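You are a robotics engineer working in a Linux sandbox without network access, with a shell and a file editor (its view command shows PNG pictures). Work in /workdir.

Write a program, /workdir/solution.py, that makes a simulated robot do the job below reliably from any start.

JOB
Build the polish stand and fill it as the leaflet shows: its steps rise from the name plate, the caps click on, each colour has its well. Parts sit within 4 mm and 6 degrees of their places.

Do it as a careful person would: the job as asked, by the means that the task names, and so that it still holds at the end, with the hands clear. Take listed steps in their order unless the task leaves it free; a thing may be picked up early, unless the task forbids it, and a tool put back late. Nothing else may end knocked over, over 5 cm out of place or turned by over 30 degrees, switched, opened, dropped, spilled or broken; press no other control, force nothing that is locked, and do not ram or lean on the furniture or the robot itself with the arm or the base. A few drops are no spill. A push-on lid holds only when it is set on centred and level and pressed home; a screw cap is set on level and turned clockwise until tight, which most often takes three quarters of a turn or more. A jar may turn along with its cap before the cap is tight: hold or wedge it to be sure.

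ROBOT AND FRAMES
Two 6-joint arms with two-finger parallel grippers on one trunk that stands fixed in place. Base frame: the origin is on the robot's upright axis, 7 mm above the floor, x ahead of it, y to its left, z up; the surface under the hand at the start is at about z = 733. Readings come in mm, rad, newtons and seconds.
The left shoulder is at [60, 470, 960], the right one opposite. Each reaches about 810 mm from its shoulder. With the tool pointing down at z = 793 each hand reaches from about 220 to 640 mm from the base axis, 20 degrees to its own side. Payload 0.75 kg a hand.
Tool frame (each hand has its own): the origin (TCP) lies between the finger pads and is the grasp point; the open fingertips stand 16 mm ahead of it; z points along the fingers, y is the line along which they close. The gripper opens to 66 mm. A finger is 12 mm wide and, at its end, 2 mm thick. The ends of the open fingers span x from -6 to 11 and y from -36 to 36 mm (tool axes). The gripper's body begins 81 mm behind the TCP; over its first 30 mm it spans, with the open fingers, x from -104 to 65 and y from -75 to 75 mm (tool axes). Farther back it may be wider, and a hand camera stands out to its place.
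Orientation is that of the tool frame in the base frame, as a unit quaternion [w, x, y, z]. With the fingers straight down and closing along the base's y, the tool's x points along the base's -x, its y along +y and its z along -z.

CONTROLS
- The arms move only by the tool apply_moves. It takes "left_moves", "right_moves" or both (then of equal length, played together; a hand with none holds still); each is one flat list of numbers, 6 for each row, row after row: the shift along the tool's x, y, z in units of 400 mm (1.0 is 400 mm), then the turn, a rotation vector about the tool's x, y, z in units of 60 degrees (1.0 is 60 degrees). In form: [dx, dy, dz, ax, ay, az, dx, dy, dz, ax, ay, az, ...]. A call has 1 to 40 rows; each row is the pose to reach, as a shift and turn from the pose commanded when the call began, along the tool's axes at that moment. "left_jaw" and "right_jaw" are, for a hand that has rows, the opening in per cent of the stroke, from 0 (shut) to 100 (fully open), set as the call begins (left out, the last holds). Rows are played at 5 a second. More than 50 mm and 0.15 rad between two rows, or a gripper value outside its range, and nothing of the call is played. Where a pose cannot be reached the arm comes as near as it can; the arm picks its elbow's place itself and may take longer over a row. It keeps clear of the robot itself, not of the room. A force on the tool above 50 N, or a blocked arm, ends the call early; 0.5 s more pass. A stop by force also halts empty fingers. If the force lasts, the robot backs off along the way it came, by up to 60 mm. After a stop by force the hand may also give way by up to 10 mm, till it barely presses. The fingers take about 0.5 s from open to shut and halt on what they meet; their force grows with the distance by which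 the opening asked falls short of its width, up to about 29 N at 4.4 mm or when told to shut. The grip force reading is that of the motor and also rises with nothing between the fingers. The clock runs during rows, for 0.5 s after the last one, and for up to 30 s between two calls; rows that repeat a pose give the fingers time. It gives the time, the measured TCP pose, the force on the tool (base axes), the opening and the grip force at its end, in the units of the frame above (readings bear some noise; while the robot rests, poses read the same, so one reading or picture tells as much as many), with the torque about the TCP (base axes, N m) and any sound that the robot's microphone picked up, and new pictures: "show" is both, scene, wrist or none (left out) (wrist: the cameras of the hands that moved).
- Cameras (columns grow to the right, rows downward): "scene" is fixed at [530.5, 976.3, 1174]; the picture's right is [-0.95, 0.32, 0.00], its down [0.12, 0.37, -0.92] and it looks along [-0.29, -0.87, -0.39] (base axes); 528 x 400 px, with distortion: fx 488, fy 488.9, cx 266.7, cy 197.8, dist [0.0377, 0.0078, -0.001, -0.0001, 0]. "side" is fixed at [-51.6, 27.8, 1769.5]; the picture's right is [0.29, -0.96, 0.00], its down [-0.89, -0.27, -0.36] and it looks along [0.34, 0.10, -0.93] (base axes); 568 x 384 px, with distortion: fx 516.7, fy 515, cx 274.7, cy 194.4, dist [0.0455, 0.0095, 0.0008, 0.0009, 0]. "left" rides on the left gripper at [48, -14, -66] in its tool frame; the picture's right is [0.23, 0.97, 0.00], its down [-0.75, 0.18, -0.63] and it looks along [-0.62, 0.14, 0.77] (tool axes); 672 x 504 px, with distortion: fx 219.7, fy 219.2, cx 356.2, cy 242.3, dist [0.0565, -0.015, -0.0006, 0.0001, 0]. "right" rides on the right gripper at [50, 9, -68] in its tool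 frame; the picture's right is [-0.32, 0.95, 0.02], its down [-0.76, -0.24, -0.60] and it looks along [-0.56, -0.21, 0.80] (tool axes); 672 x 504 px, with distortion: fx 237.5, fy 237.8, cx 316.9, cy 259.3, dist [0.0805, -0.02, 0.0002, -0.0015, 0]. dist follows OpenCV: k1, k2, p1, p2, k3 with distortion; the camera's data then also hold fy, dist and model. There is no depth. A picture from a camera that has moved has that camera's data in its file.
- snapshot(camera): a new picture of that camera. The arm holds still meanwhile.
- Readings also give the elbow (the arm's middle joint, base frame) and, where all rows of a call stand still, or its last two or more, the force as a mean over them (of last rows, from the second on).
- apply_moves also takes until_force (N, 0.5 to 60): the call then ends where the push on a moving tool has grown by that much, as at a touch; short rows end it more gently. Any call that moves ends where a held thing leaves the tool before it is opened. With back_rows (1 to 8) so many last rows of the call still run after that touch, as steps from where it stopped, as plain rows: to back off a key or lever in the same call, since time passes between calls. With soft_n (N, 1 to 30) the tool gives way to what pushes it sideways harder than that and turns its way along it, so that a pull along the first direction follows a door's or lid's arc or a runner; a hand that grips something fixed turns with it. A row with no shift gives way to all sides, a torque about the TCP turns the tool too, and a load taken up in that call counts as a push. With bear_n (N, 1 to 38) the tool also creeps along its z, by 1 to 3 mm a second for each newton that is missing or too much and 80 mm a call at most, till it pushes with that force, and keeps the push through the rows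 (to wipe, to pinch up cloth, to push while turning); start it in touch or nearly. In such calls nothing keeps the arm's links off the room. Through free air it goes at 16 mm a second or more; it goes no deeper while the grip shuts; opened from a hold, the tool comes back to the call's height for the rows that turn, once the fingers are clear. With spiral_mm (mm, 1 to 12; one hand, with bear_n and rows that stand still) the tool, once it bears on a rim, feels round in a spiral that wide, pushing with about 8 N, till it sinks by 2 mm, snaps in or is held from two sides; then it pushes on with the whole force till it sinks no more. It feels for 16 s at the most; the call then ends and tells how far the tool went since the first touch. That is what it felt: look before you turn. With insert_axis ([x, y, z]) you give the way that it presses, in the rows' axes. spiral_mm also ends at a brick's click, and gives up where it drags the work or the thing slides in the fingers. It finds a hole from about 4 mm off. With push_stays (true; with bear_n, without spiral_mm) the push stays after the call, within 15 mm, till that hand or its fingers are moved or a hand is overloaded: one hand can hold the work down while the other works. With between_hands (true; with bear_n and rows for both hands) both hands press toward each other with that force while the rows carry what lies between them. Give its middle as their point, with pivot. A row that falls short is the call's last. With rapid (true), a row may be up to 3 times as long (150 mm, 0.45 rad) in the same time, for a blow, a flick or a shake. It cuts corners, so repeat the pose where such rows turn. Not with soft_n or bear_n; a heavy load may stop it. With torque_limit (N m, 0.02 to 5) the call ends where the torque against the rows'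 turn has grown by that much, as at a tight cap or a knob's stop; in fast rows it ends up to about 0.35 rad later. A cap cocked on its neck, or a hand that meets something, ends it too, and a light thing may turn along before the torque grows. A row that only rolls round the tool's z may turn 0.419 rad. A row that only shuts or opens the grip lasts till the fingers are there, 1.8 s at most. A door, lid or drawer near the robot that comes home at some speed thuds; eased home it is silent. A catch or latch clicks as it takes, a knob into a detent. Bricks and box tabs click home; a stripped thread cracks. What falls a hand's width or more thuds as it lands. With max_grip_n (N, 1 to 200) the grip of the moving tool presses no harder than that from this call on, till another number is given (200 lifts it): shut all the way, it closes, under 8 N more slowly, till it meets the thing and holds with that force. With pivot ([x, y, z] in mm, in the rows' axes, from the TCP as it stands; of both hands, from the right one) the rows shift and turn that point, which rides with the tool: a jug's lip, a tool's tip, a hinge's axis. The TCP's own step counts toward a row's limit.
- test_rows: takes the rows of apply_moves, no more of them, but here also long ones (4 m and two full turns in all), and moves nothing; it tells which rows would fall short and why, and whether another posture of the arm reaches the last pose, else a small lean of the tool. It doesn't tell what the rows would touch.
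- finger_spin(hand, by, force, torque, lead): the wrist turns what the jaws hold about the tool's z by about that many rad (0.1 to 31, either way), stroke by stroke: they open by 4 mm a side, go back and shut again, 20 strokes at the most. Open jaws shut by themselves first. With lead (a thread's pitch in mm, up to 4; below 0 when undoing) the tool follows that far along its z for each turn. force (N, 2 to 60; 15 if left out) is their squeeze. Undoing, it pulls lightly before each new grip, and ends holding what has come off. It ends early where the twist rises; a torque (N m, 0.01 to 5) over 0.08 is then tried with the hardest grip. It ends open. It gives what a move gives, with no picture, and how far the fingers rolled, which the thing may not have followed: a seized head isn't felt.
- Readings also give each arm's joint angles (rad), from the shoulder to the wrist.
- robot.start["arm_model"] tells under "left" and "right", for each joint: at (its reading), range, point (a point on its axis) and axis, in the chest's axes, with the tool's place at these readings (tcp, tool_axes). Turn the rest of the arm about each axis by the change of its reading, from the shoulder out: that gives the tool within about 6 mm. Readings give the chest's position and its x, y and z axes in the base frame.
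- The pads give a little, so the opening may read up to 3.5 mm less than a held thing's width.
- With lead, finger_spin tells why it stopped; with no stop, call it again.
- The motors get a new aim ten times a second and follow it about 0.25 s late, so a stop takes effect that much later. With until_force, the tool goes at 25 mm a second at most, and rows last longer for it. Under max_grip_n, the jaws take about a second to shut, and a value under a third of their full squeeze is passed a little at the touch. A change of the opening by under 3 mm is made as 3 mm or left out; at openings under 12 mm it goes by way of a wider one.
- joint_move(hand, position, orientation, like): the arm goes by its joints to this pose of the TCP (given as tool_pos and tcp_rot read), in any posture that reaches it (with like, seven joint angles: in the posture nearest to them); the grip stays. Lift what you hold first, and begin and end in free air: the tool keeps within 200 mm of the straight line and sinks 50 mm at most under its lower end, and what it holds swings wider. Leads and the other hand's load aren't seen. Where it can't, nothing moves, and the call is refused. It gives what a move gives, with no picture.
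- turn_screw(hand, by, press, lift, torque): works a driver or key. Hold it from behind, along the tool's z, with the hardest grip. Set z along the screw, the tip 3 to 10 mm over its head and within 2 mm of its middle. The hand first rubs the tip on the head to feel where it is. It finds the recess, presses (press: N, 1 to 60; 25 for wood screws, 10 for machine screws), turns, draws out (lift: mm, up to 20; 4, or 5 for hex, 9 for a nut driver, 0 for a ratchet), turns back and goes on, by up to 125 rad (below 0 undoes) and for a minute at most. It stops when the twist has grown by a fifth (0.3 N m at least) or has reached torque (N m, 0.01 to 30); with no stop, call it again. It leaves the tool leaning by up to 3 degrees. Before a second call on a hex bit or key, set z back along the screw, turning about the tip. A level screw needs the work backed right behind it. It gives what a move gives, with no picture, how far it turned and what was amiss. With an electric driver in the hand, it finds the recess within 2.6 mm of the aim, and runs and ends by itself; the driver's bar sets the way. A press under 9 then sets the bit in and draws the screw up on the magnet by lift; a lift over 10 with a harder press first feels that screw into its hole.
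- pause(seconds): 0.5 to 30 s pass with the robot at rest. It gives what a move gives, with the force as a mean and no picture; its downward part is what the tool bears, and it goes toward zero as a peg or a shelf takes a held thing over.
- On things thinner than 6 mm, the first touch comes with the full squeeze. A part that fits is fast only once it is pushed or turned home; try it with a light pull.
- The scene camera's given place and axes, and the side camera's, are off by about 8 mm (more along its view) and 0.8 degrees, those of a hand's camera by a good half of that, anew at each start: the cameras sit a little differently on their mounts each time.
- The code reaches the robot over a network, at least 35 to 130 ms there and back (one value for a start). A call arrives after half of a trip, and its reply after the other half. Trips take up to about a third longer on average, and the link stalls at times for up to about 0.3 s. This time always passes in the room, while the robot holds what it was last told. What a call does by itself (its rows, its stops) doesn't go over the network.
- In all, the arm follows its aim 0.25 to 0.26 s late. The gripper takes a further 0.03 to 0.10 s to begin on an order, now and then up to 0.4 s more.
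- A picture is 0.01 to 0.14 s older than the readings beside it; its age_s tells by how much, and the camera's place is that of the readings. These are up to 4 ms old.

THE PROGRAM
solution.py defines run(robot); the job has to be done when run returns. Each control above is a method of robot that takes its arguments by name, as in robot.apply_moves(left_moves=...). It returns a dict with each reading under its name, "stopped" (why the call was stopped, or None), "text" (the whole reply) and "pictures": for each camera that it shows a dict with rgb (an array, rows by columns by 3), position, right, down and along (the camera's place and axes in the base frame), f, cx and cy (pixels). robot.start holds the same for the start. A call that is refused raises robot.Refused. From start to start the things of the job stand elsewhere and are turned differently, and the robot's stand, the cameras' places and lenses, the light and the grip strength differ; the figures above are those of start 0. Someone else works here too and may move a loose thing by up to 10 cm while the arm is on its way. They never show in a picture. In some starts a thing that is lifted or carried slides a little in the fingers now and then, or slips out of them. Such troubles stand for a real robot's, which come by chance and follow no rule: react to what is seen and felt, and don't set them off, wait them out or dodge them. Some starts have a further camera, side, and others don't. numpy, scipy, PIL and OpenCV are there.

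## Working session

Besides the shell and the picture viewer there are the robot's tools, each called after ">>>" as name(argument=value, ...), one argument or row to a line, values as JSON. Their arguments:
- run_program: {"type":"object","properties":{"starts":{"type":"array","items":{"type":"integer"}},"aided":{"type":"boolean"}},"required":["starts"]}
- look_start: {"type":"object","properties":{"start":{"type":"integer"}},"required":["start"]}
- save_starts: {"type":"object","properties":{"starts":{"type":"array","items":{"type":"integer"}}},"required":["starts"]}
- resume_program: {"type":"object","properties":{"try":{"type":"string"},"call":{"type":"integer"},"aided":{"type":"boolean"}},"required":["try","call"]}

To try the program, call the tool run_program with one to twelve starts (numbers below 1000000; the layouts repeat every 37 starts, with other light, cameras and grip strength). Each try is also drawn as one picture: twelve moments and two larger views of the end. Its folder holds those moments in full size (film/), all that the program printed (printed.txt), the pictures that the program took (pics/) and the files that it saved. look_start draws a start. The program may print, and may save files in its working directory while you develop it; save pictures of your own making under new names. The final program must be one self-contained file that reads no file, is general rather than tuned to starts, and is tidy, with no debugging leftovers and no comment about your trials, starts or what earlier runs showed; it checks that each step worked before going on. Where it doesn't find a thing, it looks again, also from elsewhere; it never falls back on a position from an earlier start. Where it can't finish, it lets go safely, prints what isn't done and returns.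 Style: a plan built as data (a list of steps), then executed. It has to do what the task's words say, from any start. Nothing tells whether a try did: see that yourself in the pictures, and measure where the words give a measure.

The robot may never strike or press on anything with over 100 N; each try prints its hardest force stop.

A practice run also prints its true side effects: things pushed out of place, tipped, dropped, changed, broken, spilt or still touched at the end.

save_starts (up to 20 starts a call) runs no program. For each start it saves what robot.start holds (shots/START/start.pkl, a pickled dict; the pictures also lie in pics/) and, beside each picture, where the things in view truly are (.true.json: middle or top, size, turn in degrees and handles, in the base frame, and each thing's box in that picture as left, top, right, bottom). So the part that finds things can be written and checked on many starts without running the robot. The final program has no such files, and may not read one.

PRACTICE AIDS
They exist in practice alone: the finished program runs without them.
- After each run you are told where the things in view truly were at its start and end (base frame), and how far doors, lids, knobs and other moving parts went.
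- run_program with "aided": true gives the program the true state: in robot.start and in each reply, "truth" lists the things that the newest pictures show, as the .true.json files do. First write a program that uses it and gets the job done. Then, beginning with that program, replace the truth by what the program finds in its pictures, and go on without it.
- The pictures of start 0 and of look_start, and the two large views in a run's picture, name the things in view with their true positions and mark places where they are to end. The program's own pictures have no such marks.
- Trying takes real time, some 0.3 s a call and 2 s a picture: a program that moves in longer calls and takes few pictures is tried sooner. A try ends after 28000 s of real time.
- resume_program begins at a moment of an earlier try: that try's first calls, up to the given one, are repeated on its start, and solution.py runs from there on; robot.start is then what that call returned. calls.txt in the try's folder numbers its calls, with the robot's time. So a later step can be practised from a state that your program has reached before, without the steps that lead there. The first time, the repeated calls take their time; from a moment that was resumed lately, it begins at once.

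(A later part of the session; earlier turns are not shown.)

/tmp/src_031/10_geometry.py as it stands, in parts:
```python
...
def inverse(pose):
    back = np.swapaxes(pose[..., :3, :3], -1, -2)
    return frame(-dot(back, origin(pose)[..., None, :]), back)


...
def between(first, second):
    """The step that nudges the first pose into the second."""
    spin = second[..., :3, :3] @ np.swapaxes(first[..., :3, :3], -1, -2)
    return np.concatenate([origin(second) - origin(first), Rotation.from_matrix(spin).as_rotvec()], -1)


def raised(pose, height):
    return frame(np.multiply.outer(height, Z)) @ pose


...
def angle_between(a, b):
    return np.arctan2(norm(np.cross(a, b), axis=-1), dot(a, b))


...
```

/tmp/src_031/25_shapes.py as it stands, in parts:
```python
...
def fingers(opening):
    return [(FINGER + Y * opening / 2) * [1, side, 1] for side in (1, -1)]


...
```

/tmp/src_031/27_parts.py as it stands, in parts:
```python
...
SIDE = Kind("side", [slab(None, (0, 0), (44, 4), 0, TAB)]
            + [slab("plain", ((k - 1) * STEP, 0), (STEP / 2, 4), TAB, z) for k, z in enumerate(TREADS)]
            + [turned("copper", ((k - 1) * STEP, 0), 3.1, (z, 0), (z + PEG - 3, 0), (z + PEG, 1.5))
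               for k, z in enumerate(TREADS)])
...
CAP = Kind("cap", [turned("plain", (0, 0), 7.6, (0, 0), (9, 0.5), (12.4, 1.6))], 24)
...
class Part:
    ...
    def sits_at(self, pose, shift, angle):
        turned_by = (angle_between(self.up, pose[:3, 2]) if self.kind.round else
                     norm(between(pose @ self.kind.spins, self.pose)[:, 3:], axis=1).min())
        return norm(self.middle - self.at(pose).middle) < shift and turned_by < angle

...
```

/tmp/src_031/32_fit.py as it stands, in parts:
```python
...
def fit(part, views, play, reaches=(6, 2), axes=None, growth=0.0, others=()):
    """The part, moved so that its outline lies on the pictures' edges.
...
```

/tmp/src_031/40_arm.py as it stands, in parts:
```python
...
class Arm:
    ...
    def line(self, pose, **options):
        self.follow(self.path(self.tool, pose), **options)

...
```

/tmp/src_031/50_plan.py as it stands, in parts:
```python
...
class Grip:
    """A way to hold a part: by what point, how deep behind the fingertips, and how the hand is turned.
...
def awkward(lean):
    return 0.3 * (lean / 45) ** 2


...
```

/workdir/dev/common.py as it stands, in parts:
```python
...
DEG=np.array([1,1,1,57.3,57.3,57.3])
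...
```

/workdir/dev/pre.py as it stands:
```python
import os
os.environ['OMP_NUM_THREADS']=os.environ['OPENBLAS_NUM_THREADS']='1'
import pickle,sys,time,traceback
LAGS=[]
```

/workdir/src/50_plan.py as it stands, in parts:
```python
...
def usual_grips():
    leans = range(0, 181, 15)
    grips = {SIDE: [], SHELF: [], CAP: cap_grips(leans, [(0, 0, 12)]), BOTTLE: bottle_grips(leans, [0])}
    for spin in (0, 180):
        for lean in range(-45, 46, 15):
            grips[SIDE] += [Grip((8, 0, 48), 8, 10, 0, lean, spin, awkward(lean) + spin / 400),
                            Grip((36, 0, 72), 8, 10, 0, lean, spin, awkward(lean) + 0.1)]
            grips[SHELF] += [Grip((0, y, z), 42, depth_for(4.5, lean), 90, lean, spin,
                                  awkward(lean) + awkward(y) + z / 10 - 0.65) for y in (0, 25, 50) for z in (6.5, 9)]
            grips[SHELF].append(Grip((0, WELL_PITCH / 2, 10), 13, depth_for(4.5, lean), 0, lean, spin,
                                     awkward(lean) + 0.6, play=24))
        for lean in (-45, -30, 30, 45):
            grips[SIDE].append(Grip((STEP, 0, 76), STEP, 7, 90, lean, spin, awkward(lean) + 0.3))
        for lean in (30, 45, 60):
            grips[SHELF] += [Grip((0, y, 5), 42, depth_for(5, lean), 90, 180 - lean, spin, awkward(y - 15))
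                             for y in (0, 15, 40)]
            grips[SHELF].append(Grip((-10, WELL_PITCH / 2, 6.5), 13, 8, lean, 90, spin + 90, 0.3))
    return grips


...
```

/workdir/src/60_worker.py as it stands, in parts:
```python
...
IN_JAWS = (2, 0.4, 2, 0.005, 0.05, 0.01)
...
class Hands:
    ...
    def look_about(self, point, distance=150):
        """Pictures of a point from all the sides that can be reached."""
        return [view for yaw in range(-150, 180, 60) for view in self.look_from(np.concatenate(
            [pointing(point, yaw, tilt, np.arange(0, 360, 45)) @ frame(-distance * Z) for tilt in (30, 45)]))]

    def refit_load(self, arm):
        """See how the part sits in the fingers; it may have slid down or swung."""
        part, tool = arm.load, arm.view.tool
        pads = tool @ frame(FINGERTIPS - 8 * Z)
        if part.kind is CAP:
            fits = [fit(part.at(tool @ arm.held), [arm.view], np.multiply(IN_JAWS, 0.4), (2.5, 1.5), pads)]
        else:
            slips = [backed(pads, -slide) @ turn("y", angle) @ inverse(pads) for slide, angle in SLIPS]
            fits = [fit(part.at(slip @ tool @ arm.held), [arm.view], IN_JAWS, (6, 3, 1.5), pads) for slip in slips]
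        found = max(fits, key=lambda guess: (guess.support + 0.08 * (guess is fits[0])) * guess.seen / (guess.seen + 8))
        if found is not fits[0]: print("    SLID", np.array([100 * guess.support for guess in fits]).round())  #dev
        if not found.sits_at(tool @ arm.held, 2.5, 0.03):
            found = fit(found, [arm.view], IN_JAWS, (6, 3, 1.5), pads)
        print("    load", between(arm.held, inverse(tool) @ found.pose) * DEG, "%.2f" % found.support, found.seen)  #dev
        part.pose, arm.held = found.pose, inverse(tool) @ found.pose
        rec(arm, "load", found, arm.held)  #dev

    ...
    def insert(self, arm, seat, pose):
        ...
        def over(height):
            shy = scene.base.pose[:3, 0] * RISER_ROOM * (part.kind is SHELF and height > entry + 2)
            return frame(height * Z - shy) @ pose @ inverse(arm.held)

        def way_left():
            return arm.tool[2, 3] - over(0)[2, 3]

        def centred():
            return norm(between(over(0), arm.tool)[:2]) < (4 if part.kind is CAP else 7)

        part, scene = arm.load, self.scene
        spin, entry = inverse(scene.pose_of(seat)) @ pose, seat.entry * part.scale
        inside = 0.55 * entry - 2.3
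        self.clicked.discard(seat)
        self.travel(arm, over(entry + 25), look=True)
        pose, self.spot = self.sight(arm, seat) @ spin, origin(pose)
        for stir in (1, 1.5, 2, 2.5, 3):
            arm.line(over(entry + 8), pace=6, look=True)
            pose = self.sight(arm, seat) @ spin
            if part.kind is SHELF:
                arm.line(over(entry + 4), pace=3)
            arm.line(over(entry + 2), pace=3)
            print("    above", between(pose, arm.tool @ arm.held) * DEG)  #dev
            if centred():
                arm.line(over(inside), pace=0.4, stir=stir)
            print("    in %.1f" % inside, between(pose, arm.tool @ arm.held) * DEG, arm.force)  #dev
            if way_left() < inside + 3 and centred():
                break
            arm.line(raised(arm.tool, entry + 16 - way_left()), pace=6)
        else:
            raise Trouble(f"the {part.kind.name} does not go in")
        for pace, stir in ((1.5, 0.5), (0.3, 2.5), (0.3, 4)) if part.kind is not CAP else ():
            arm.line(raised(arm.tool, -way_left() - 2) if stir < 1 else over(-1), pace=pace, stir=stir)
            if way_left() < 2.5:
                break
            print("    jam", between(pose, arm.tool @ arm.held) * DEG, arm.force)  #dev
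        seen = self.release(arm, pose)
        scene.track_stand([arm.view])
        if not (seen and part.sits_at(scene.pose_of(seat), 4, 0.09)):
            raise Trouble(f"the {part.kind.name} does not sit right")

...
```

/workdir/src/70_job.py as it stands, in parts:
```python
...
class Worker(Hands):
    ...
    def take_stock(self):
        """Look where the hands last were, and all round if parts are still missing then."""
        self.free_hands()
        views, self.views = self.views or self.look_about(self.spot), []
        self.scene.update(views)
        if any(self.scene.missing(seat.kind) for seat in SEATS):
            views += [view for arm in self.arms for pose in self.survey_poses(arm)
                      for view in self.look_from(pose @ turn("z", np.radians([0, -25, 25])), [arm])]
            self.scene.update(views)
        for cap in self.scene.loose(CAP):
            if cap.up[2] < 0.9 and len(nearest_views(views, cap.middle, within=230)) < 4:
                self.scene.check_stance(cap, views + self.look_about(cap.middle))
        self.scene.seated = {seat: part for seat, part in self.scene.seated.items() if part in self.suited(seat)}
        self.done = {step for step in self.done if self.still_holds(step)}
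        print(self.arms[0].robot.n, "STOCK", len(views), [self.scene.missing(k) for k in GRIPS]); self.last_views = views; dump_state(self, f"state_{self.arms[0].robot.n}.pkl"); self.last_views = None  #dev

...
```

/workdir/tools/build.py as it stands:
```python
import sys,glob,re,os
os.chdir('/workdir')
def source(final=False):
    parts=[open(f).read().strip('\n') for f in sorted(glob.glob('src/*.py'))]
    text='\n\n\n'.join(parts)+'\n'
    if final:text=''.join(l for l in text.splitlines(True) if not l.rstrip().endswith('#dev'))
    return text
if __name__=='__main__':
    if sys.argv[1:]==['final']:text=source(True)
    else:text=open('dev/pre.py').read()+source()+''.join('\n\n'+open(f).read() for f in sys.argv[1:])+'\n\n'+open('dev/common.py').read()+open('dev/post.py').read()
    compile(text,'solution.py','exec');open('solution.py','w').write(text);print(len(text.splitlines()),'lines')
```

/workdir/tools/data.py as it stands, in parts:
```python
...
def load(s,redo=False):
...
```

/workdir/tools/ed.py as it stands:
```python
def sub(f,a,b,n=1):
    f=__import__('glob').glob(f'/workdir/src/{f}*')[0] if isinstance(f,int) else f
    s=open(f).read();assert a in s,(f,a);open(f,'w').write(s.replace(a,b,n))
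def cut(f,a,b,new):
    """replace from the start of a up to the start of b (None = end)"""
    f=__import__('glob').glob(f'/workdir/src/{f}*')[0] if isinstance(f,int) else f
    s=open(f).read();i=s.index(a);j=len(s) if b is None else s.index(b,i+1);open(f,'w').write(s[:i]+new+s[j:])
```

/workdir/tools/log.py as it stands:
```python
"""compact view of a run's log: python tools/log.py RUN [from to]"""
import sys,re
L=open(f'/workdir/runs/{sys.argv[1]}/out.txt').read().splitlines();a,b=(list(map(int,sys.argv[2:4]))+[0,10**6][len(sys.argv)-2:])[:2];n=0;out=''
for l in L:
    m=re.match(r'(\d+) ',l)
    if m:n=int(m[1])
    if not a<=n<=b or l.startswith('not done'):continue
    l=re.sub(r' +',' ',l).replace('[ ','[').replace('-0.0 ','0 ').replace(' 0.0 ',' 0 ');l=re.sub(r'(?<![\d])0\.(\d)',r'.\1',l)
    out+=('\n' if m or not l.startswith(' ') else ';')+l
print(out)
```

```bash
cd /workdir && ./py - <<'E'
from ed import *
sub(50,'''            grips[SIDE] += [Grip((8, 0, 48), 8, 10, 0, lean, spin, awkward(lean) + spin / 400),
                            Grip((36, 0, 72), 8, 10, 0, lean, spin, awkward(lean) + 0.1)]
''','''            grips[SIDE] += [Grip(point, 8, 10, 0, lean, spin, awkward(lean) + spin / 400 + cost)
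                            for point, cost in (((8, 0, 48), 0), ((28 if spin else 36, 0, 72), 0.15))]
''')
sub(60,'''        part, scene = arm.load, self.scene
        spin, entry''','''        def sunk():
            """Go down the rest of the way; tells whether the part did so too, rather than swing in the fingers."""
            for pace, sway in ((1.5, 0.5), (0.3, 2.5), (0.3, 4)):
                arm.line(raised(arm.tool, -way_left() - 2) if sway < 1 else over(-1), pace=pace, stir=sway, look=True)
                print("    swung %.1f" % np.degrees(angle_between(self.seen_load(arm).up, Z)))  #dev
                if angle_between(self.seen_load(arm).up, Z) > 0.14:
                    return False
                if way_left() < 2.5:
                    break
                print("    jam", between(pose, arm.tool @ arm.held) * DEG, arm.force)  #dev
            return True

        part, scene = arm.load, self.scene
        spin, entry''')
sub(60,"if way_left() < inside + 3 and centred():","if way_left() < inside + 3 and centred() and (part.kind is CAP or sunk()):")
cut(60,"        for pace, stir in ((1.5, 0.5), (0.3, 2.5), (0.3, 4)) if","        seen = self.release","")
cut(60,"    def refit_load(self, arm):","        part, tool = arm.load",'''    def seen_load(self, arm):
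        """The held part as the newest picture shows it; it may have slid down or swung."""
''')
sub(60,'''        if not found.sits_at(tool @ arm.held, 2.5, 0.03):
            found = fit(found, [arm.view], IN_JAWS, (6, 3, 1.5), pads)
''','''        if found.sits_at(tool @ arm.held, 2.5, 0.03):
            return found
        return fit(found, [arm.view], IN_JAWS, (6, 3, 1.5), pads)

    def refit_load(self, arm):
        found, tool = self.seen_load(arm), arm.view.tool
''')
sub(60,"        part.pose, arm.held = found.pose, inverse(tool) @ found.pose\n","        arm.load.pose, arm.held = found.pose, inverse(tool) @ found.pose\n")
sub(70,'''        views, self.views = self.views or self.look_about(self.spot), []
''','''        views = self.views or self.look_about(np.r_[self.spot[:2], min(self.spot[2], self.scene.base.lowest + 70)])
        self.views = []
''')
E
for r in "116 140 157" "42 90 106" "301 230 243" "79 44 46" "42 355 385"; do set -- $r; python tools/log.py 031_start$1 $2 $3 | grep -B1 -A4 TROUBLE | cut -c1-420; echo; done
```

```text
156 HOP shelf [296.8 215.9 760.5] yaw 4.1 tilt .4 s .971 sup .85 n 1148 1.0 l g[0 0 6] w42 t0>0 [377 238 786]; refit shelf [.6 .1 .5 .2 .1 3.8] .08 201
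157 TROUBLE fit the bottom shelf: the shelf is not where it was
157 STEP find the parts cpu 35; stand [.5 -1.6 0 0 .1 .2] .76 150; refit shelf [1.7 .7 .8 .3 .5 -1.9] .07 816; refit bottle [1.1 -.6 -.1 .1 0 .2] .70 28; refit bottle [.6 .2 .3 0 .0 1.1] .79 47

105 HOP shelf [297.1 215.9 760.7] yaw 4.2 tilt .5 s .970 sup .85 n 1141 1.0 l g[0 0 6] w42 t1>0 [377 238 786]; refit shelf [1.6 3.2 .1 0 .0 3.7] .08 213
106 TROUBLE fit the bottom shelf: the shelf is not where it was
106 STEP find the parts cpu 33; stand [.1 -1.0 -.1 -.2 0 .3] .78 183; refit shelf [-.9 -1.6 .2 .4 .2 1.6] .07 812; refit bottle [.6 -.3 0 -.1 -.3 .2] .84 43; refit bottle [.2 -.5 0 .0 0 .2] .74 33; refit side [0 -1.0 -.3 -.3 0 -.2] .63 143

242 HOP cap [258.0 538.1 759.8] yaw -2.2 tilt .3 s .970 sup .65 n 106 1.1 l g[0 0 6] w15 t15>15 [415 314 824]; refit cap [-.4 -2.9 .1 0 0 -.2] .27 18
243 TROUBLE put on the left cap of the middle shelf: the cap is not where it was
243 STEP find the parts cpu 54; stand [.8 -.2 1.0 .1 .1 .1] .78 182

44 HOP bottle [591.1 138.3 756.5] yaw 91.9 tilt 90.4 s .971 sup .83 n 363 4.1 l g[0 0 17] w28 t15>15 [429 478 767]L | l g[0 0 51] w16 t45>45 [298 368 754]; refit bottle [6.3 1.2 .2 0 -.1 -.2] .06 74
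45 TROUBLE lay the parts out: the bottle is not where it was
45 STEP find the parts cpu 29; stand [.0 0 0 0 0 .0] .00 0; refit bottle [1.0 .7 0 0 0 .2] .01 160; refit bottle [.1 .1 .2 -.2 .1 -.1] .87 65; refit bottle [-.2 -.3 -.1 0 .1 .4] .73 30; refit bottle [.0 -.1 .1 -.1 0 -.4] .83 70; refit cap [-.6 0 0 .0 0 -.1] .95 13

362 HOP bottle [472.2 1.6 786.4] yaw 3.5 tilt 0 s .970 sup .74 n 355 1.2 l g[0 0 54] w16 t15>15 [419 239 818]; refit bottle [-.7 .3 -.2 0 .1 -.4] .85 51; refit bottle [-.3 -.1 -.2 -.1 .2 -.6] .87 61; closed 14.2 [.5 -1.3 .3 -.4 0 .1]; [] 32.28604526072709
368 TROUBLE put in the middle bottle of the middle shelf: the left arm stopped in row 6 (left hand): the held thing left the tool; the commanded pose is now the measured one
368 STEP find the parts cpu 65; stand [.4 .8 -.4 0 .0 -.5] .66 313; refit bottle [.1 .3 .2 -.1 0 .0] .88 64; refit cap [-1.3 1.4 .2 0 0 -.0] .47 10; refit cap [-.4 .9 .1 0 -.1 .1] .63 21
376 STOCK 4 [0, 0, 0, 0]
376 STEP put in the middle bottle of the middle shelf cpu 66
376 HOP bottle [421.2 -15.4 767.6] yaw 107.5 tilt 90.2 s .970 sup .69 n 277 4.0 r g[0 0 49] w16 t21>15 [354 102 767]L | l g[0 0 50] w16 t30>60 [419 240 817]; refit bottle [.4 -.9 0 .0 -.1 -.6] .50 66; refit bottle [-.7 1.4 .5 .1 -.4 1.3] .47 64; closed 14.2 [.9 .5 .6 .3 -.1 -.1]; load [-1.3 0 .1 0 -1.2 .4] .70 23; let go [.7 2.0 .9 .2 -.3 .1] seen [-.7 2.8 .6 .6 -.8 .2] .51 129
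```

```bash
cd /workdir && python tools/build.py && df -h /workdir | tail -1 && du -sh runs
```

```text
2276 lines
/dev/vda        252G   15G   67G  19% /
13G	runs
```

>>> run_program(
  starts=[44,500,501,502,503,505,506,508,510,511,523,528],
  aided=true,
)

```text
start 44: the program ran to its end; ended at 1258 s after 536 calls; force stops 0; side effects: none; picture: runs/032_start44/film.png
truly, at the start (base frame, mm): stepped side middle [557.0, 314.0, 807.0], turned 84.0 degrees; stepped side middle [552.0, 267.0, 807.0], turned 84.0 degrees; bamboo shelf middle [425.0, 359.0, 757.0], turned 84.0 degrees; gel polish bottle middle [626.0, 18.0, 785.0], turned 6.0 degrees; gel polish bottle middle [470.0, -275.0, 755.0], turned 174.0 degrees; gel polish bottle middle [571.0, -83.0, 785.0], turned -49.0 degrees; bamboo shelf middle [405.0, 154.0, 757.0], turned 80.0 degrees; gel polish bottle middle [594.0, -201.0, 785.0], turned -133.0 degrees; gel polish bottle middle [546.0, -29.0, 785.0], turned 89.0 degrees; gel polish bottle middle [456.0, -43.0, 785.0], turned 72.0 degrees; bamboo shelf middle [378.0, -63.0, 757.0], turned 83.0 degrees; gel polish bottle middle [687.0, 94.0, 769.0], turned -30.0 degrees; gel polish bottle middle [459.0, -95.0, 785.0], turned -160.0 degrees; gel polish bottle middle [510.0, -66.0, 785.0], turned 172.0 degrees; peg cap middle [497.0, 437.0, 757.0], turned 161.0 degrees; peg cap middle [444.0, 523.0, 747.0], turned 175.0 degrees
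truly, at the end (base frame, mm): stepped side middle [527.0, 48.0, 810.0], turned -96.0 degrees; stepped side middle [544.0, 206.0, 810.0], turned -96.0 degrees; bamboo shelf middle [490.0, 131.0, 791.0], turned -96.0 degrees; gel polish bottle middle [495.0, 176.0, 823.0], turned -18.0 degrees; gel polish bottle middle [491.0, 132.0, 823.0], turned 139.0 degrees; gel polish bottle middle [486.0, 88.0, 823.0], turned 1.0 degrees; bamboo shelf middle [535.0, 127.0, 821.0], turned 84.0 degrees; gel polish bottle middle [540.0, 171.0, 852.0], turned -62.0 degrees; gel polish bottle middle [535.0, 127.0, 852.0], turned 109.0 degrees; gel polish bottle middle [531.0, 84.0, 852.0], turned 109.0 degrees; bamboo shelf middle [581.0, 122.0, 850.0], turned 84.0 degrees; gel polish bottle middle [586.0, 165.0, 882.0], turned 94.0 degrees; gel polish bottle middle [581.0, 122.0, 882.0], turned -108.0 degrees; gel polish bottle middle [577.0, 80.0, 882.0], turned -154.0 degrees; peg cap middle [544.0, 206.0, 834.0], turned 25.0 degrees; peg cap middle [482.0, 53.0, 805.0], turned -75.0 degrees
1 troubles; ALL DONE cpu 54 mem 226

start 500: the program ran to its end; ended at 1240 s after 529 calls; force stops 0; side effects: none; picture: runs/032_start500/film.png
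truly, at the start (base frame, mm): stepped side middle [452.0, 330.0, 804.0], turned 95.0 degrees; stepped side middle [456.0, 284.0, 804.0], turned 95.0 degrees; bamboo shelf middle [298.0, 368.0, 757.0], turned 109.0 degrees; gel polish bottle middle [537.0, 12.0, 783.0], turned 121.0 degrees; gel polish bottle middle [415.0, -209.0, 774.0], turned -80.0 degrees; gel polish bottle middle [403.0, -11.0, 783.0], turned -174.0 degrees; bamboo shelf middle [331.0, 130.0, 757.0], turned 94.0 degrees; gel polish bottle middle [508.0, -47.0, 783.0], turned 45.0 degrees; gel polish bottle middle [616.0, -129.0, 774.0], turned 146.0 degrees; gel polish bottle middle [569.0, 47.0, 783.0], turned -46.0 degrees; bamboo shelf middle [363.0, -85.0, 757.0], turned -81.0 degrees; gel polish bottle middle [669.0, -99.0, 753.0], turned 102.0 degrees; gel polish bottle middle [580.0, -227.0, 753.0], turned 175.0 degrees; gel polish bottle middle [610.0, 128.0, 753.0], turned -84.0 degrees; peg cap middle [347.0, 405.0, 756.0], turned 164.0 degrees; peg cap middle [534.0, 454.0, 756.0], turned 73.0 degrees
truly, at the end (base frame, mm): stepped side middle [457.0, 225.0, 807.0], turned -84.0 degrees; stepped side middle [473.0, 73.0, 807.0], turned -84.0 degrees; bamboo shelf middle [465.0, 149.0, 818.0], turned 97.0 degrees; gel polish bottle middle [416.0, 186.0, 820.0], turned -172.0 degrees; gel polish bottle middle [420.0, 145.0, 820.0], turned -146.0 degrees; gel polish bottle middle [425.0, 102.0, 820.0], turned -94.0 degrees; bamboo shelf middle [421.0, 144.0, 789.0], turned 96.0 degrees; gel polish bottle middle [459.0, 191.0, 848.0], turned 164.0 degrees; gel polish bottle middle [464.0, 150.0, 848.0], turned -153.0 degrees; gel polish bottle middle [469.0, 106.0, 848.0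], turned -53.0 degrees; bamboo shelf middle [508.0, 154.0, 846.0], turned -84.0 degrees; gel polish bottle middle [504.0, 196.0, 877.0], turned -163.0 degrees; gel polish bottle middle [508.0, 154.0, 877.0], turned -35.0 degrees; gel polish bottle middle [512.0, 113.0, 877.0], turned 89.0 degrees; peg cap middle [517.0, 77.0, 860.0], turned -163.0 degrees; peg cap middle [473.0, 73.0, 831.0], turned 146.0 degrees
1 troubles; ALL DONE cpu 58 mem 228

start 501: the program ran to its end; ended at 1540 s after 493 calls; force stops 0; side effects: none; picture: runs/032_start501/film.png
truly, at the start (base frame, mm): stepped side middle [430.0, 269.0, 801.0], turned 91.0 degrees; stepped side middle [423.0, 208.0, 800.0], turned 89.0 degrees; bamboo shelf middle [323.0, 457.0, 751.0], turned -120.0 degrees; gel polish bottle middle [389.0, -117.0, 781.0], turned 58.0 degrees; gel polish bottle middle [377.0, -245.0, 771.0], turned -81.0 degrees; gel polish bottle middle [445.0, -48.0, 781.0], turned -125.0 degrees; bamboo shelf middle [309.0, 108.0, 755.0], turned -80.0 degrees; gel polish bottle middle [418.0, -177.0, 781.0], turned 39.0 degrees; gel polish bottle middle [387.0, -43.0, 781.0], turned -175.0 degrees; gel polish bottle middle [438.0, -101.0, 781.0], turned 141.0 degrees; bamboo shelf middle [322.0, -122.0, 755.0], turned 95.0 degrees; gel polish bottle middle [553.0, -10.0, 771.0], turned 91.0 degrees; gel polish bottle middle [510.0, -245.0, 771.0], turned 93.0 degrees; gel polish bottle middle [516.0, -85.0, 781.0], turned 93.0 degrees; peg cap middle [435.0, 445.0, 745.0], turned 101.0 degrees; peg cap middle [336.0, 323.0, 754.0], turned -100.0 degrees
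truly, at the end (base frame, mm): stepped side middle [428.0, 169.0, 804.0], turned -88.0 degrees; stepped side middle [433.0, 20.0, 804.0], turned -88.0 degrees; bamboo shelf middle [430.0, 95.0, 814.0], turned -88.0 degrees; gel polish bottle middle [389.0, -117.0, 781.0], turned 58.0 degrees; gel polish bottle middle [377.0, -245.0, 771.0], turned -81.0 degrees; gel polish bottle middle [445.0, -48.0, 781.0], turned -125.0 degrees; bamboo shelf middle [387.0, 93.0, 786.0], turned -88.0 degrees; gel polish bottle middle [418.0, -177.0, 781.0], turned 39.0 degrees; gel polish bottle middle [387.0, -43.0, 781.0], turned -175.0 degrees; gel polish bottle middle [438.0, -101.0, 781.0], turned 141.0 degrees; bamboo shelf middle [417.0, 22.0, 830.0], turned 77.0 degrees; gel polish bottle middle [553.0, -10.0, 771.0], turned 91.0 degrees; gel polish bottle middle [510.0, -245.0, 771.0], turned 93.0 degrees; gel polish bottle middle [516.0, -85.0, 781.0], turned 93.0 degrees; peg cap middle [435.0, 445.0, 745.0], turned 101.0 degrees; peg cap middle [336.0, 323.0, 754.0], turned -100.0 degrees
9 troubles; not done: fit the top shelf cpu 191 mem 228

start 502: the program ran to its end; ended at 1114 s after 460 calls; force stops 0; side effects: none; picture: runs/032_start502/film.png
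truly, at the start (base frame, mm): stepped side middle [457.0, 92.0, 800.0], turned 87.0 degrees; stepped side middle [455.0, 47.0, 800.0], turned 87.0 degrees; bamboo shelf middle [331.0, 114.0, 753.0], turned 85.0 degrees; gel polish bottle middle [531.0, -334.0, 780.0], turned 117.0 degrees; gel polish bottle middle [386.0, -268.0, 780.0], turned -48.0 degrees; gel polish bottle middle [492.0, -294.0, 780.0], turned -51.0 degrees; bamboo shelf middle [317.0, -81.0, 753.0], turned 87.0 degrees; gel polish bottle middle [528.0, -197.0, 780.0], turned -138.0 degrees; gel polish bottle middle [551.0, -397.0, 770.0], turned 53.0 degrees; gel polish bottle middle [434.0, -284.0, 780.0], turned 62.0 degrees; bamboo shelf middle [306.0, -290.0, 753.0], turned -96.0 degrees; gel polish bottle middle [588.0, -38.0, 750.0], turned 50.0 degrees; gel polish bottle middle [425.0, -355.0, 780.0], turned 64.0 degrees; gel polish bottle middle [356.0, -383.0, 780.0], turned -131.0 degrees; peg cap middle [488.0, 119.0, 753.0], turned -164.0 degrees; peg cap middle [449.0, 284.0, 744.0], turned 67.0 degrees
truly, at the end (base frame, mm): stepped side middle [449.0, -14.0, 803.0], turned -93.0 degrees; stepped side middle [441.0, -164.0, 803.0], turned -93.0 degrees; bamboo shelf middle [488.0, -92.0, 842.0], turned 87.0 degrees; gel polish bottle middle [403.0, -46.0, 816.0], turned -65.0 degrees; gel polish bottle middle [401.0, -87.0, 816.0], turned -54.0 degrees; gel polish bottle middle [399.0, -128.0, 816.0], turned 136.0 degrees; bamboo shelf middle [401.0, -87.0, 785.0], turned -93.0 degrees; gel polish bottle middle [447.0, -47.0, 844.0], turned 112.0 degrees; gel polish bottle middle [444.0, -90.0, 844.0], turned -172.0 degrees; gel polish bottle middle [441.0, -131.0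, 844.0], turned -109.0 degrees; bamboo shelf middle [445.0, -89.0, 814.0], turned 87.0 degrees; gel polish bottle middle [490.0, -50.0, 872.0], turned -155.0 degrees; gel polish bottle middle [488.0, -91.0, 872.0], turned 77.0 degrees; gel polish bottle middle [486.0, -134.0, 872.0], turned 46.0 degrees; peg cap middle [441.0, -164.0, 827.0], turned 44.0 degrees; peg cap middle [406.0, -11.0, 798.0], turned -69.0 degrees
1 troubles; ALL DONE cpu 57 mem 227

start 503: the program ran to its end; ended at 1648 s after 715 calls; force stops 0; side effects: none; picture: runs/032_start503/film.png
truly, at the start (base frame, mm): stepped side middle [512.0, 188.0, 811.0], turned 83.0 degrees; stepped side middle [506.0, 141.0, 811.0], turned 83.0 degrees; bamboo shelf middle [384.0, 233.0, 762.0], turned -92.0 degrees; gel polish bottle middle [626.0, -213.0, 760.0], turned -97.0 degrees; gel polish bottle middle [434.0, -393.0, 759.0], turned 167.0 degrees; gel polish bottle middle [412.0, -269.0, 790.0], turned -68.0 degrees; bamboo shelf middle [364.0, -7.0, 762.0], turned 75.0 degrees; gel polish bottle middle [487.0, -364.0, 780.0], turned 149.0 degrees; gel polish bottle middle [473.0, -180.0, 790.0], turned -101.0 degrees; gel polish bottle middle [494.0, -241.0, 790.0], turned 62.0 degrees; bamboo shelf middle [336.0, -214.0, 762.0], turned 77.0 degrees; gel polish bottle middle [421.0, -132.0, 790.0], turned -20.0 degrees; gel polish bottle middle [526.0, -153.0, 790.0], turned -89.0 degrees; gel polish bottle middle [642.0, -111.0, 760.0], turned -99.0 degrees; peg cap middle [517.0, 312.0, 762.0], turned -5.0 degrees; peg cap middle [524.0, 393.0, 752.0], turned -16.0 degrees
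truly, at the end (base frame, mm): stepped side middle [480.0, -75.0, 814.0], turned -97.0 degrees; stepped side middle [499.0, 79.0, 814.0], turned -97.0 degrees; bamboo shelf middle [489.0, 2.0, 825.0], turned 83.0 degrees; gel polish bottle middle [450.0, 49.0, 826.0], turned -109.0 degrees; gel polish bottle middle [444.0, 7.0, 826.0], turned -25.0 degrees; gel polish bottle middle [439.0, -35.0, 826.0], turned -28.0 degrees; bamboo shelf middle [444.0, 7.0, 795.0], turned 83.0 degrees; gel polish bottle middle [494.0, 45.0, 856.0], turned -73.0 degrees; gel polish bottle middle [489.0, 2.0, 856.0], turned -79.0 degrees; gel polish bottle middle [483.0, -42.0, 856.0], turned -82.0 degrees; bamboo shelf middle [533.0, -3.0, 854.0], turned -97.0 degrees; gel polish bottle middle [538.0, 40.0, 885.0], turned 67.0 degrees; gel polish bottle middle [533.0, -3.0, 885.0], turned -164.0 degrees; gel polish bottle middle [528.0, -45.0, 885.0], turned -24.0 degrees; peg cap middle [436.0, -70.0, 809.0], turned -98.0 degrees; peg cap middle [480.0, -75.0, 838.0], turned -129.0 degrees
6 troubles; ALL DONE cpu 85 mem 228

start 505: the program ran to its end; ended at 1189 s after 501 calls; force stops 0; side effects: none; picture: runs/032_start505/film.png
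truly, at the start (base frame, mm): stepped side middle [461.0, 142.0, 815.0], turned 90.0 degrees; stepped side middle [461.0, 95.0, 815.0], turned 90.0 degrees; bamboo shelf middle [326.0, 178.0, 766.0], turned 84.0 degrees; gel polish bottle middle [508.0, -360.0, 793.0], turned 9.0 degrees; gel polish bottle middle [418.0, -323.0, 793.0], turned -21.0 degrees; gel polish bottle middle [600.0, 111.0, 776.0], turned 85.0 degrees; bamboo shelf middle [332.0, -43.0, 766.0], turned 95.0 degrees; gel polish bottle middle [410.0, -275.0, 793.0], turned 0.0 degrees; gel polish bottle middle [396.0, -185.0, 793.0], turned -27.0 degrees; gel polish bottle middle [490.0, -235.0, 793.0], turned 114.0 degrees; bamboo shelf middle [336.0, -275.0, 766.0], turned 93.0 degrees; gel polish bottle middle [442.0, -182.0, 793.0], turned -34.0 degrees; gel polish bottle middle [557.0, -267.0, 793.0], turned 75.0 degrees; gel polish bottle middle [420.0, -416.0, 784.0], turned 146.0 degrees; peg cap middle [580.0, -22.0, 755.0], turned -14.0 degrees; peg cap middle [532.0, 341.0, 755.0], turned -3.0 degrees
truly, at the end (base frame, mm): stepped side middle [457.0, -129.0, 818.0], turned -91.0 degrees; stepped side middle [459.0, 30.0, 818.0], turned -91.0 degrees; bamboo shelf middle [503.0, -50.0, 859.0], turned -91.0 degrees; gel polish bottle middle [413.0, -5.0, 831.0], turned -53.0 degrees; gel polish bottle middle [412.0, -50.0, 831.0], turned 138.0 degrees; gel polish bottle middle [412.0, -93.0, 831.0], turned -80.0 degrees; bamboo shelf middle [458.0, -50.0, 829.0], turned 89.0 degrees; gel polish bottle middle [459.0, -5.0, 861.0], turned 58.0 degrees; gel polish bottle middle [458.0, -49.0, 861.0], turned 26.0 degrees; gel polish bottle middle [457.0, -93.0, 861.0], turned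 -164.0 degrees; bamboo shelf middle [412.0, -49.0, 799.0], turned 89.0 degrees; gel polish bottle middle [504.0, -6.0, 891.0], turned -54.0 degrees; gel polish bottle middle [503.0, -50.0, 891.0], turned -8.0 degrees; gel polish bottle middle [503.0, -93.0, 891.0], turned 165.0 degrees; peg cap middle [412.0, -129.0, 813.0], turned -60.0 degrees; peg cap middle [505.0, 29.0, 873.0], turned -106.0 degrees
2 troubles; ALL DONE cpu 50 mem 227

start 506: the program ran to its end; ended at 1131 s after 497 calls; force stops 0; side effects: none; picture: runs/032_start506/film.png
truly, at the start (base frame, mm): stepped side middle [418.0, 312.0, 810.0], turned 92.0 degrees; stepped side middle [420.0, 266.0, 810.0], turned 92.0 degrees; bamboo shelf middle [269.0, 453.0, 762.0], turned -85.0 degrees; gel polish bottle middle [470.0, -75.0, 789.0], turned -136.0 degrees; gel polish bottle middle [440.0, -181.0, 789.0], turned -28.0 degrees; gel polish bottle middle [527.0, 48.0, 789.0], turned 37.0 degrees; bamboo shelf middle [298.0, 133.0, 762.0], turned 99.0 degrees; gel polish bottle middle [428.0, -50.0, 789.0], turned -67.0 degrees; gel polish bottle middle [599.0, -55.0, 759.0], turned 88.0 degrees; gel polish bottle middle [474.0, -13.0, 789.0], turned 71.0 degrees; bamboo shelf middle [312.0, -104.0, 762.0], turned 92.0 degrees; gel polish bottle middle [389.0, -243.0, 780.0], turned -69.0 degrees; gel polish bottle middle [454.0, -235.0, 780.0], turned -61.0 degrees; gel polish bottle middle [396.0, -118.0, 789.0], turned -60.0 degrees; peg cap middle [456.0, 505.0, 752.0], turned -23.0 degrees; peg cap middle [540.0, 181.0, 752.0], turned 175.0 degrees
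truly, at the end (base frame, mm): stepped side middle [421.0, 205.0, 813.0], turned -88.0 degrees; stepped side middle [427.0, 50.0, 813.0], turned -88.0 degrees; bamboo shelf middle [423.0, 128.0, 824.0], turned -88.0 degrees; gel polish bottle middle [377.0, 169.0, 826.0], turned -29.0 degrees; gel polish bottle middle [379.0, 127.0, 826.0], turned -59.0 degrees; gel polish bottle middle [380.0, 84.0, 826.0], turned -125.0 degrees; bamboo shelf middle [379.0, 126.0, 795.0], turned -88.0 degrees; gel polish bottle middle [421.0, 171.0, 855.0], turned 55.0 degrees; gel polish bottle middle [423.0, 128.0, 855.0], turned -96.0 degrees; gel polish bottle middle [425.0, 86.0, 855.0], turned 72.0 degrees; bamboo shelf middle [468.0, 129.0, 853.0], turned 92.0 degrees; gel polish bottle middle [466.0, 172.0, 884.0], turned -129.0 degrees; gel polish bottle middle [467.0, 129.0, 884.0], turned -88.0 degrees; gel polish bottle middle [470.0, 87.0, 884.0], turned 43.0 degrees; peg cap middle [465.0, 206.0, 866.0], turned -41.0 degrees; peg cap middle [471.0, 52.0, 866.0], turned 94.0 degrees
0 troubles; ALL DONE cpu 55 mem 227

start 508: the program ran to its end; ended at 1329 s after 578 calls; force stops 0; side effects: none; picture: runs/032_start508/film.png
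truly, at the start (base frame, mm): stepped side middle [535.0, 167.0, 807.0], turned 84.0 degrees; stepped side middle [530.0, 119.0, 807.0], turned 84.0 degrees; bamboo shelf middle [402.0, 229.0, 758.0], turned 87.0 degrees; gel polish bottle middle [648.0, -123.0, 766.0], turned 84.0 degrees; gel polish bottle middle [521.0, -397.0, 776.0], turned -24.0 degrees; gel polish bottle middle [667.0, 29.0, 757.0], turned 91.0 degrees; bamboo shelf middle [389.0, -6.0, 758.0], turned -101.0 degrees; gel polish bottle middle [556.0, -363.0, 786.0], turned -60.0 degrees; gel polish bottle middle [581.0, -222.0, 786.0], turned -64.0 degrees; gel polish bottle middle [647.0, -182.0, 772.0], turned 34.0 degrees; bamboo shelf middle [360.0, -211.0, 758.0], turned -87.0 degrees; gel polish bottle middle [548.0, -290.0, 786.0], turned 3.0 degrees; gel polish bottle middle [557.0, -204.0, 786.0], turned 177.0 degrees; gel polish bottle middle [494.0, -208.0, 786.0], turned -62.0 degrees; peg cap middle [527.0, 270.0, 757.0], turned -149.0 degrees; peg cap middle [351.0, -35.0, 757.0], turned -9.0 degrees
truly, at the end (base frame, mm): stepped side middle [521.0, 57.0, 810.0], turned -95.0 degrees; stepped side middle [508.0, -103.0, 810.0], turned -95.0 degrees; bamboo shelf middle [560.0, -27.0, 852.0], turned 85.0 degrees; gel polish bottle middle [473.0, 25.0, 824.0], turned 63.0 degrees; gel polish bottle middle [469.0, -20.0, 824.0], turned -138.0 degrees; gel polish bottle middle [466.0, -64.0, 824.0], turned 35.0 degrees; bamboo shelf middle [514.0, -24.0, 822.0], turned -95.0 degrees; gel polish bottle middle [517.0, 19.0, 854.0], turned -100.0 degrees; gel polish bottle middle [513.0, -25.0, 854.0], turned -83.0 degrees; gel polish bottle middle [510.0, -68.0, 854.0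], turned -90.0 degrees; bamboo shelf middle [469.0, -20.0, 792.0], turned -94.0 degrees; gel polish bottle middle [564.0, 18.0, 884.0], turned 33.0 degrees; gel polish bottle middle [561.0, -26.0, 884.0], turned -152.0 degrees; gel polish bottle middle [557.0, -70.0, 884.0], turned -159.0 degrees; peg cap middle [521.0, 57.0, 835.0], turned -78.0 degrees; peg cap middle [462.0, -99.0, 805.0], turned -97.0 degrees
1 troubles; ALL DONE cpu 59 mem 228

start 510: the program ran to its end; ended at 1341 s after 547 calls; force stops 0; side effects: none; picture: runs/032_start510/film.png
truly, at the start (base frame, mm): stepped side middle [468.0, 258.0, 814.0], turned 88.0 degrees; stepped side middle [466.0, 211.0, 814.0], turned 88.0 degrees; bamboo shelf middle [310.0, 350.0, 765.0], turned -26.0 degrees; gel polish bottle middle [481.0, -103.0, 792.0], turned 120.0 degrees; gel polish bottle middle [443.0, -283.0, 782.0], turned 87.0 degrees; gel polish bottle middle [532.0, -185.0, 792.0], turned -172.0 degrees; bamboo shelf middle [335.0, 75.0, 765.0], turned 86.0 degrees; gel polish bottle middle [523.0, -350.0, 761.0], turned 1.0 degrees; gel polish bottle middle [399.0, -171.0, 792.0], turned -71.0 degrees; gel polish bottle middle [597.0, -82.0, 761.0], turned -90.0 degrees; bamboo shelf middle [312.0, -136.0, 765.0], turned 89.0 degrees; gel polish bottle middle [602.0, -25.0, 761.0], turned 83.0 degrees; gel polish bottle middle [396.0, -74.0, 792.0], turned -5.0 degrees; gel polish bottle middle [378.0, -335.0, 762.0], turned 177.0 degrees; peg cap middle [500.0, 435.0, 754.0], turned 87.0 degrees; peg cap middle [542.0, 391.0, 764.0], turned 69.0 degrees
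truly, at the end (base frame, mm): stepped side middle [462.0, 148.0, 817.0], turned -92.0 degrees; stepped side middle [456.0, -10.0, 817.0], turned -92.0 degrees; bamboo shelf middle [459.0, 69.0, 828.0], turned 88.0 degrees; gel polish bottle middle [415.0, 114.0, 830.0], turned 89.0 degrees; gel polish bottle middle [413.0, 71.0, 830.0], turned 170.0 degrees; gel polish bottle middle [412.0, 26.0, 830.0], turned 149.0 degrees; bamboo shelf middle [413.0, 70.0, 798.0], turned 88.0 degrees; gel polish bottle middle [462.0, 113.0, 859.0], turned -176.0 degrees; gel polish bottle middle [460.0, 69.0, 859.0], turned -15.0 degrees; gel polish bottle middle [458.0, 24.0, 859.0], turned 52.0 degrees; bamboo shelf middle [505.0, 68.0, 857.0], turned 88.0 degrees; gel polish bottle middle [507.0, 111.0, 889.0], turned -53.0 degrees; gel polish bottle middle [505.0, 67.0, 889.0], turned 57.0 degrees; gel polish bottle middle [503.0, 24.0, 889.0], turned 113.0 degrees; peg cap middle [508.0, 147.0, 871.0], turned 42.0 degrees; peg cap middle [417.0, 150.0, 812.0], turned -128.0 degrees
2 troubles; ALL DONE cpu 90 mem 228

start 511: the program ran to its end; ended at 1106 s after 449 calls; force stops 0; side effects: none; picture: runs/032_start511/film.png
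truly, at the start (base frame, mm): stepped side middle [485.0, 291.0, 805.0], turned 86.0 degrees; stepped side middle [482.0, 244.0, 805.0], turned 86.0 degrees; bamboo shelf middle [594.0, 300.0, 756.0], turned -95.0 degrees; gel polish bottle middle [559.0, -21.0, 784.0], turned 41.0 degrees; gel polish bottle middle [429.0, -247.0, 774.0], turned 23.0 degrees; gel polish bottle middle [549.0, -92.0, 784.0], turned -92.0 degrees; bamboo shelf middle [325.0, 141.0, 757.0], turned 83.0 degrees; gel polish bottle middle [452.0, -96.0, 784.0], turned 138.0 degrees; gel polish bottle middle [400.0, -41.0, 784.0], turned -165.0 degrees; gel polish bottle middle [507.0, -52.0, 784.0], turned -139.0 degrees; bamboo shelf middle [339.0, -95.0, 757.0], turned -98.0 degrees; gel polish bottle middle [534.0, -176.0, 784.0], turned -135.0 degrees; gel polish bottle middle [387.0, -99.0, 784.0], turned 10.0 degrees; gel polish bottle middle [536.0, -256.0, 774.0], turned 108.0 degrees; peg cap middle [608.0, 88.0, 748.0], turned 47.0 degrees; peg cap middle [307.0, 274.0, 747.0], turned 95.0 degrees
truly, at the end (base frame, mm): stepped side middle [477.0, 183.0, 808.0], turned -94.0 degrees; stepped side middle [466.0, 28.0, 808.0], turned -94.0 degrees; bamboo shelf middle [515.0, 103.0, 848.0], turned -94.0 degrees; gel polish bottle middle [430.0, 152.0, 821.0], turned 19.0 degrees; gel polish bottle middle [427.0, 110.0, 821.0], turned 142.0 degrees; gel polish bottle middle [424.0, 67.0, 821.0], turned -49.0 degrees; bamboo shelf middle [427.0, 109.0, 790.0], turned 86.0 degrees; gel polish bottle middle [475.0, 148.0, 850.0], turned -141.0 degrees; gel polish bottle middle [471.0, 105.0, 850.0], turned -71.0 degrees; gel polish bottle middle [469.0, 64.0, 850.0], turned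 -81.0 degrees; bamboo shelf middle [471.0, 105.0, 819.0], turned -94.0 degrees; gel polish bottle middle [518.0, 145.0, 879.0], turned -156.0 degrees; gel polish bottle middle [516.0, 103.0, 879.0], turned 67.0 degrees; gel polish bottle middle [513.0, 61.0, 879.0], turned -168.0 degrees; peg cap middle [521.0, 180.0, 861.0], turned -74.0 degrees; peg cap middle [511.0, 25.0, 861.0], turned -144.0 degrees
1 troubles; ALL DONE cpu 48 mem 228

start 523: the program ran to its end; ended at 1142 s after 484 calls; force stops 0; side effects: none; picture: runs/032_start523/film.png
truly, at the start (base frame, mm): stepped side middle [411.0, 416.0, 807.0], turned 93.0 degrees; stepped side middle [413.0, 372.0, 807.0], turned 93.0 degrees; bamboo shelf middle [524.0, 430.0, 758.0], turned 95.0 degrees; gel polish bottle middle [597.0, 121.0, 759.0], turned -84.0 degrees; gel polish bottle middle [366.0, -134.0, 778.0], turned 120.0 degrees; gel polish bottle middle [373.0, 19.0, 787.0], turned 124.0 degrees; bamboo shelf middle [296.0, 216.0, 761.0], turned 94.0 degrees; gel polish bottle middle [417.0, -134.0, 778.0], turned -89.0 degrees; gel polish bottle middle [471.0, 2.0, 787.0], turned 139.0 degrees; gel polish bottle middle [450.0, 88.0, 787.0], turned -67.0 degrees; bamboo shelf middle [317.0, 22.0, 761.0], turned 101.0 degrees; gel polish bottle middle [350.0, 101.0, 787.0], turned -101.0 degrees; gel polish bottle middle [310.0, -107.0, 778.0], turned 114.0 degrees; gel polish bottle middle [549.0, 31.0, 778.0], turned 126.0 degrees; peg cap middle [257.0, 538.0, 761.0], turned 35.0 degrees; peg cap middle [353.0, 632.0, 752.0], turned -146.0 degrees
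truly, at the end (base frame, mm): stepped side middle [413.0, 314.0, 810.0], turned -87.0 degrees; stepped side middle [420.0, 167.0, 810.0], turned -87.0 degrees; bamboo shelf middle [458.0, 243.0, 848.0], turned 93.0 degrees; gel polish bottle middle [371.0, 280.0, 822.0], turned 159.0 degrees; gel polish bottle middle [374.0, 239.0, 822.0], turned -171.0 degrees; gel polish bottle middle [374.0, 199.0, 822.0], turned -141.0 degrees; bamboo shelf middle [373.0, 239.0, 793.0], turned 93.0 degrees; gel polish bottle middle [415.0, 281.0, 850.0], turned 0.0 degrees; gel polish bottle middle [415.0, 242.0, 850.0], turned 174.0 degrees; gel polish bottle middle [417.0, 201.0, 850.0], turned -53.0 degrees; bamboo shelf middle [416.0, 241.0, 821.0], turned 93.0 degrees; gel polish bottle middle [457.0, 283.0, 878.0], turned 124.0 degrees; gel polish bottle middle [458.0, 242.0, 878.0], turned 128.0 degrees; gel polish bottle middle [459.0, 203.0, 878.0], turned 91.0 degrees; peg cap middle [462.0, 168.0, 861.0], turned 146.0 degrees; peg cap middle [371.0, 313.0, 806.0], turned 1.0 degrees
2 troubles; ALL DONE cpu 52 mem 227

start 528: the program ran to its end; ended at 1674 s after 591 calls; force stops 0; side effects: none; picture: runs/032_start528/film.png
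truly, at the start (base frame, mm): stepped side middle [516.0, 189.0, 804.0], turned 85.0 degrees; stepped side middle [511.0, 144.0, 804.0], turned 85.0 degrees; bamboo shelf middle [389.0, 334.0, 758.0], turned 105.0 degrees; gel polish bottle middle [632.0, -61.0, 754.0], turned 90.0 degrees; gel polish bottle middle [502.0, -341.0, 775.0], turned -129.0 degrees; gel polish bottle middle [424.0, -131.0, 784.0], turned -139.0 degrees; bamboo shelf middle [374.0, 32.0, 758.0], turned 92.0 degrees; gel polish bottle middle [499.0, -164.0, 784.0], turned 128.0 degrees; gel polish bottle middle [425.0, -324.0, 775.0], turned -34.0 degrees; gel polish bottle middle [465.0, -205.0, 784.0], turned 86.0 degrees; bamboo shelf middle [369.0, -176.0, 758.0], turned 84.0 degrees; gel polish bottle middle [647.0, 99.0, 755.0], turned -92.0 degrees; gel polish bottle middle [554.0, -337.0, 775.0], turned 30.0 degrees; gel polish bottle middle [616.0, -198.0, 754.0], turned 83.0 degrees; peg cap middle [621.0, 380.0, 748.0], turned -109.0 degrees; peg cap middle [583.0, 309.0, 757.0], turned 82.0 degrees
truly, at the end (base frame, mm): stepped side middle [503.0, 61.0, 811.0], turned -96.0 degrees; stepped side middle [491.0, -66.0, 807.0], turned -96.0 degrees; bamboo shelf middle [389.0, 334.0, 758.0], turned 105.0 degrees; gel polish bottle middle [436.0, -256.0, 784.0], turned -13.0 degrees; gel polish bottle middle [502.0, -341.0, 775.0], turned -129.0 degrees; gel polish bottle middle [424.0, -131.0, 784.0], turned -139.0 degrees; bamboo shelf middle [374.0, 32.0, 758.0], turned 92.0 degrees; gel polish bottle middle [500.0, -164.0, 784.0], turned 128.0 degrees; gel polish bottle middle [425.0, -324.0, 775.0], turned -34.0 degrees; gel polish bottle middle [465.0, -206.0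, 784.0], turned 86.0 degrees; bamboo shelf middle [370.0, -176.0, 758.0], turned 84.0 degrees; gel polish bottle middle [504.0, 267.0, 784.0], turned 117.0 degrees; gel polish bottle middle [554.0, -337.0, 775.0], turned 30.0 degrees; gel polish bottle middle [375.0, 161.0, 784.0], turned 152.0 degrees; peg cap middle [621.0, 380.0, 748.0], turned -109.0 degrees; peg cap middle [570.0, 229.0, 757.0], turned 81.0 degrees
11 troubles; not done: fit the left side cpu 106 mem 227
```

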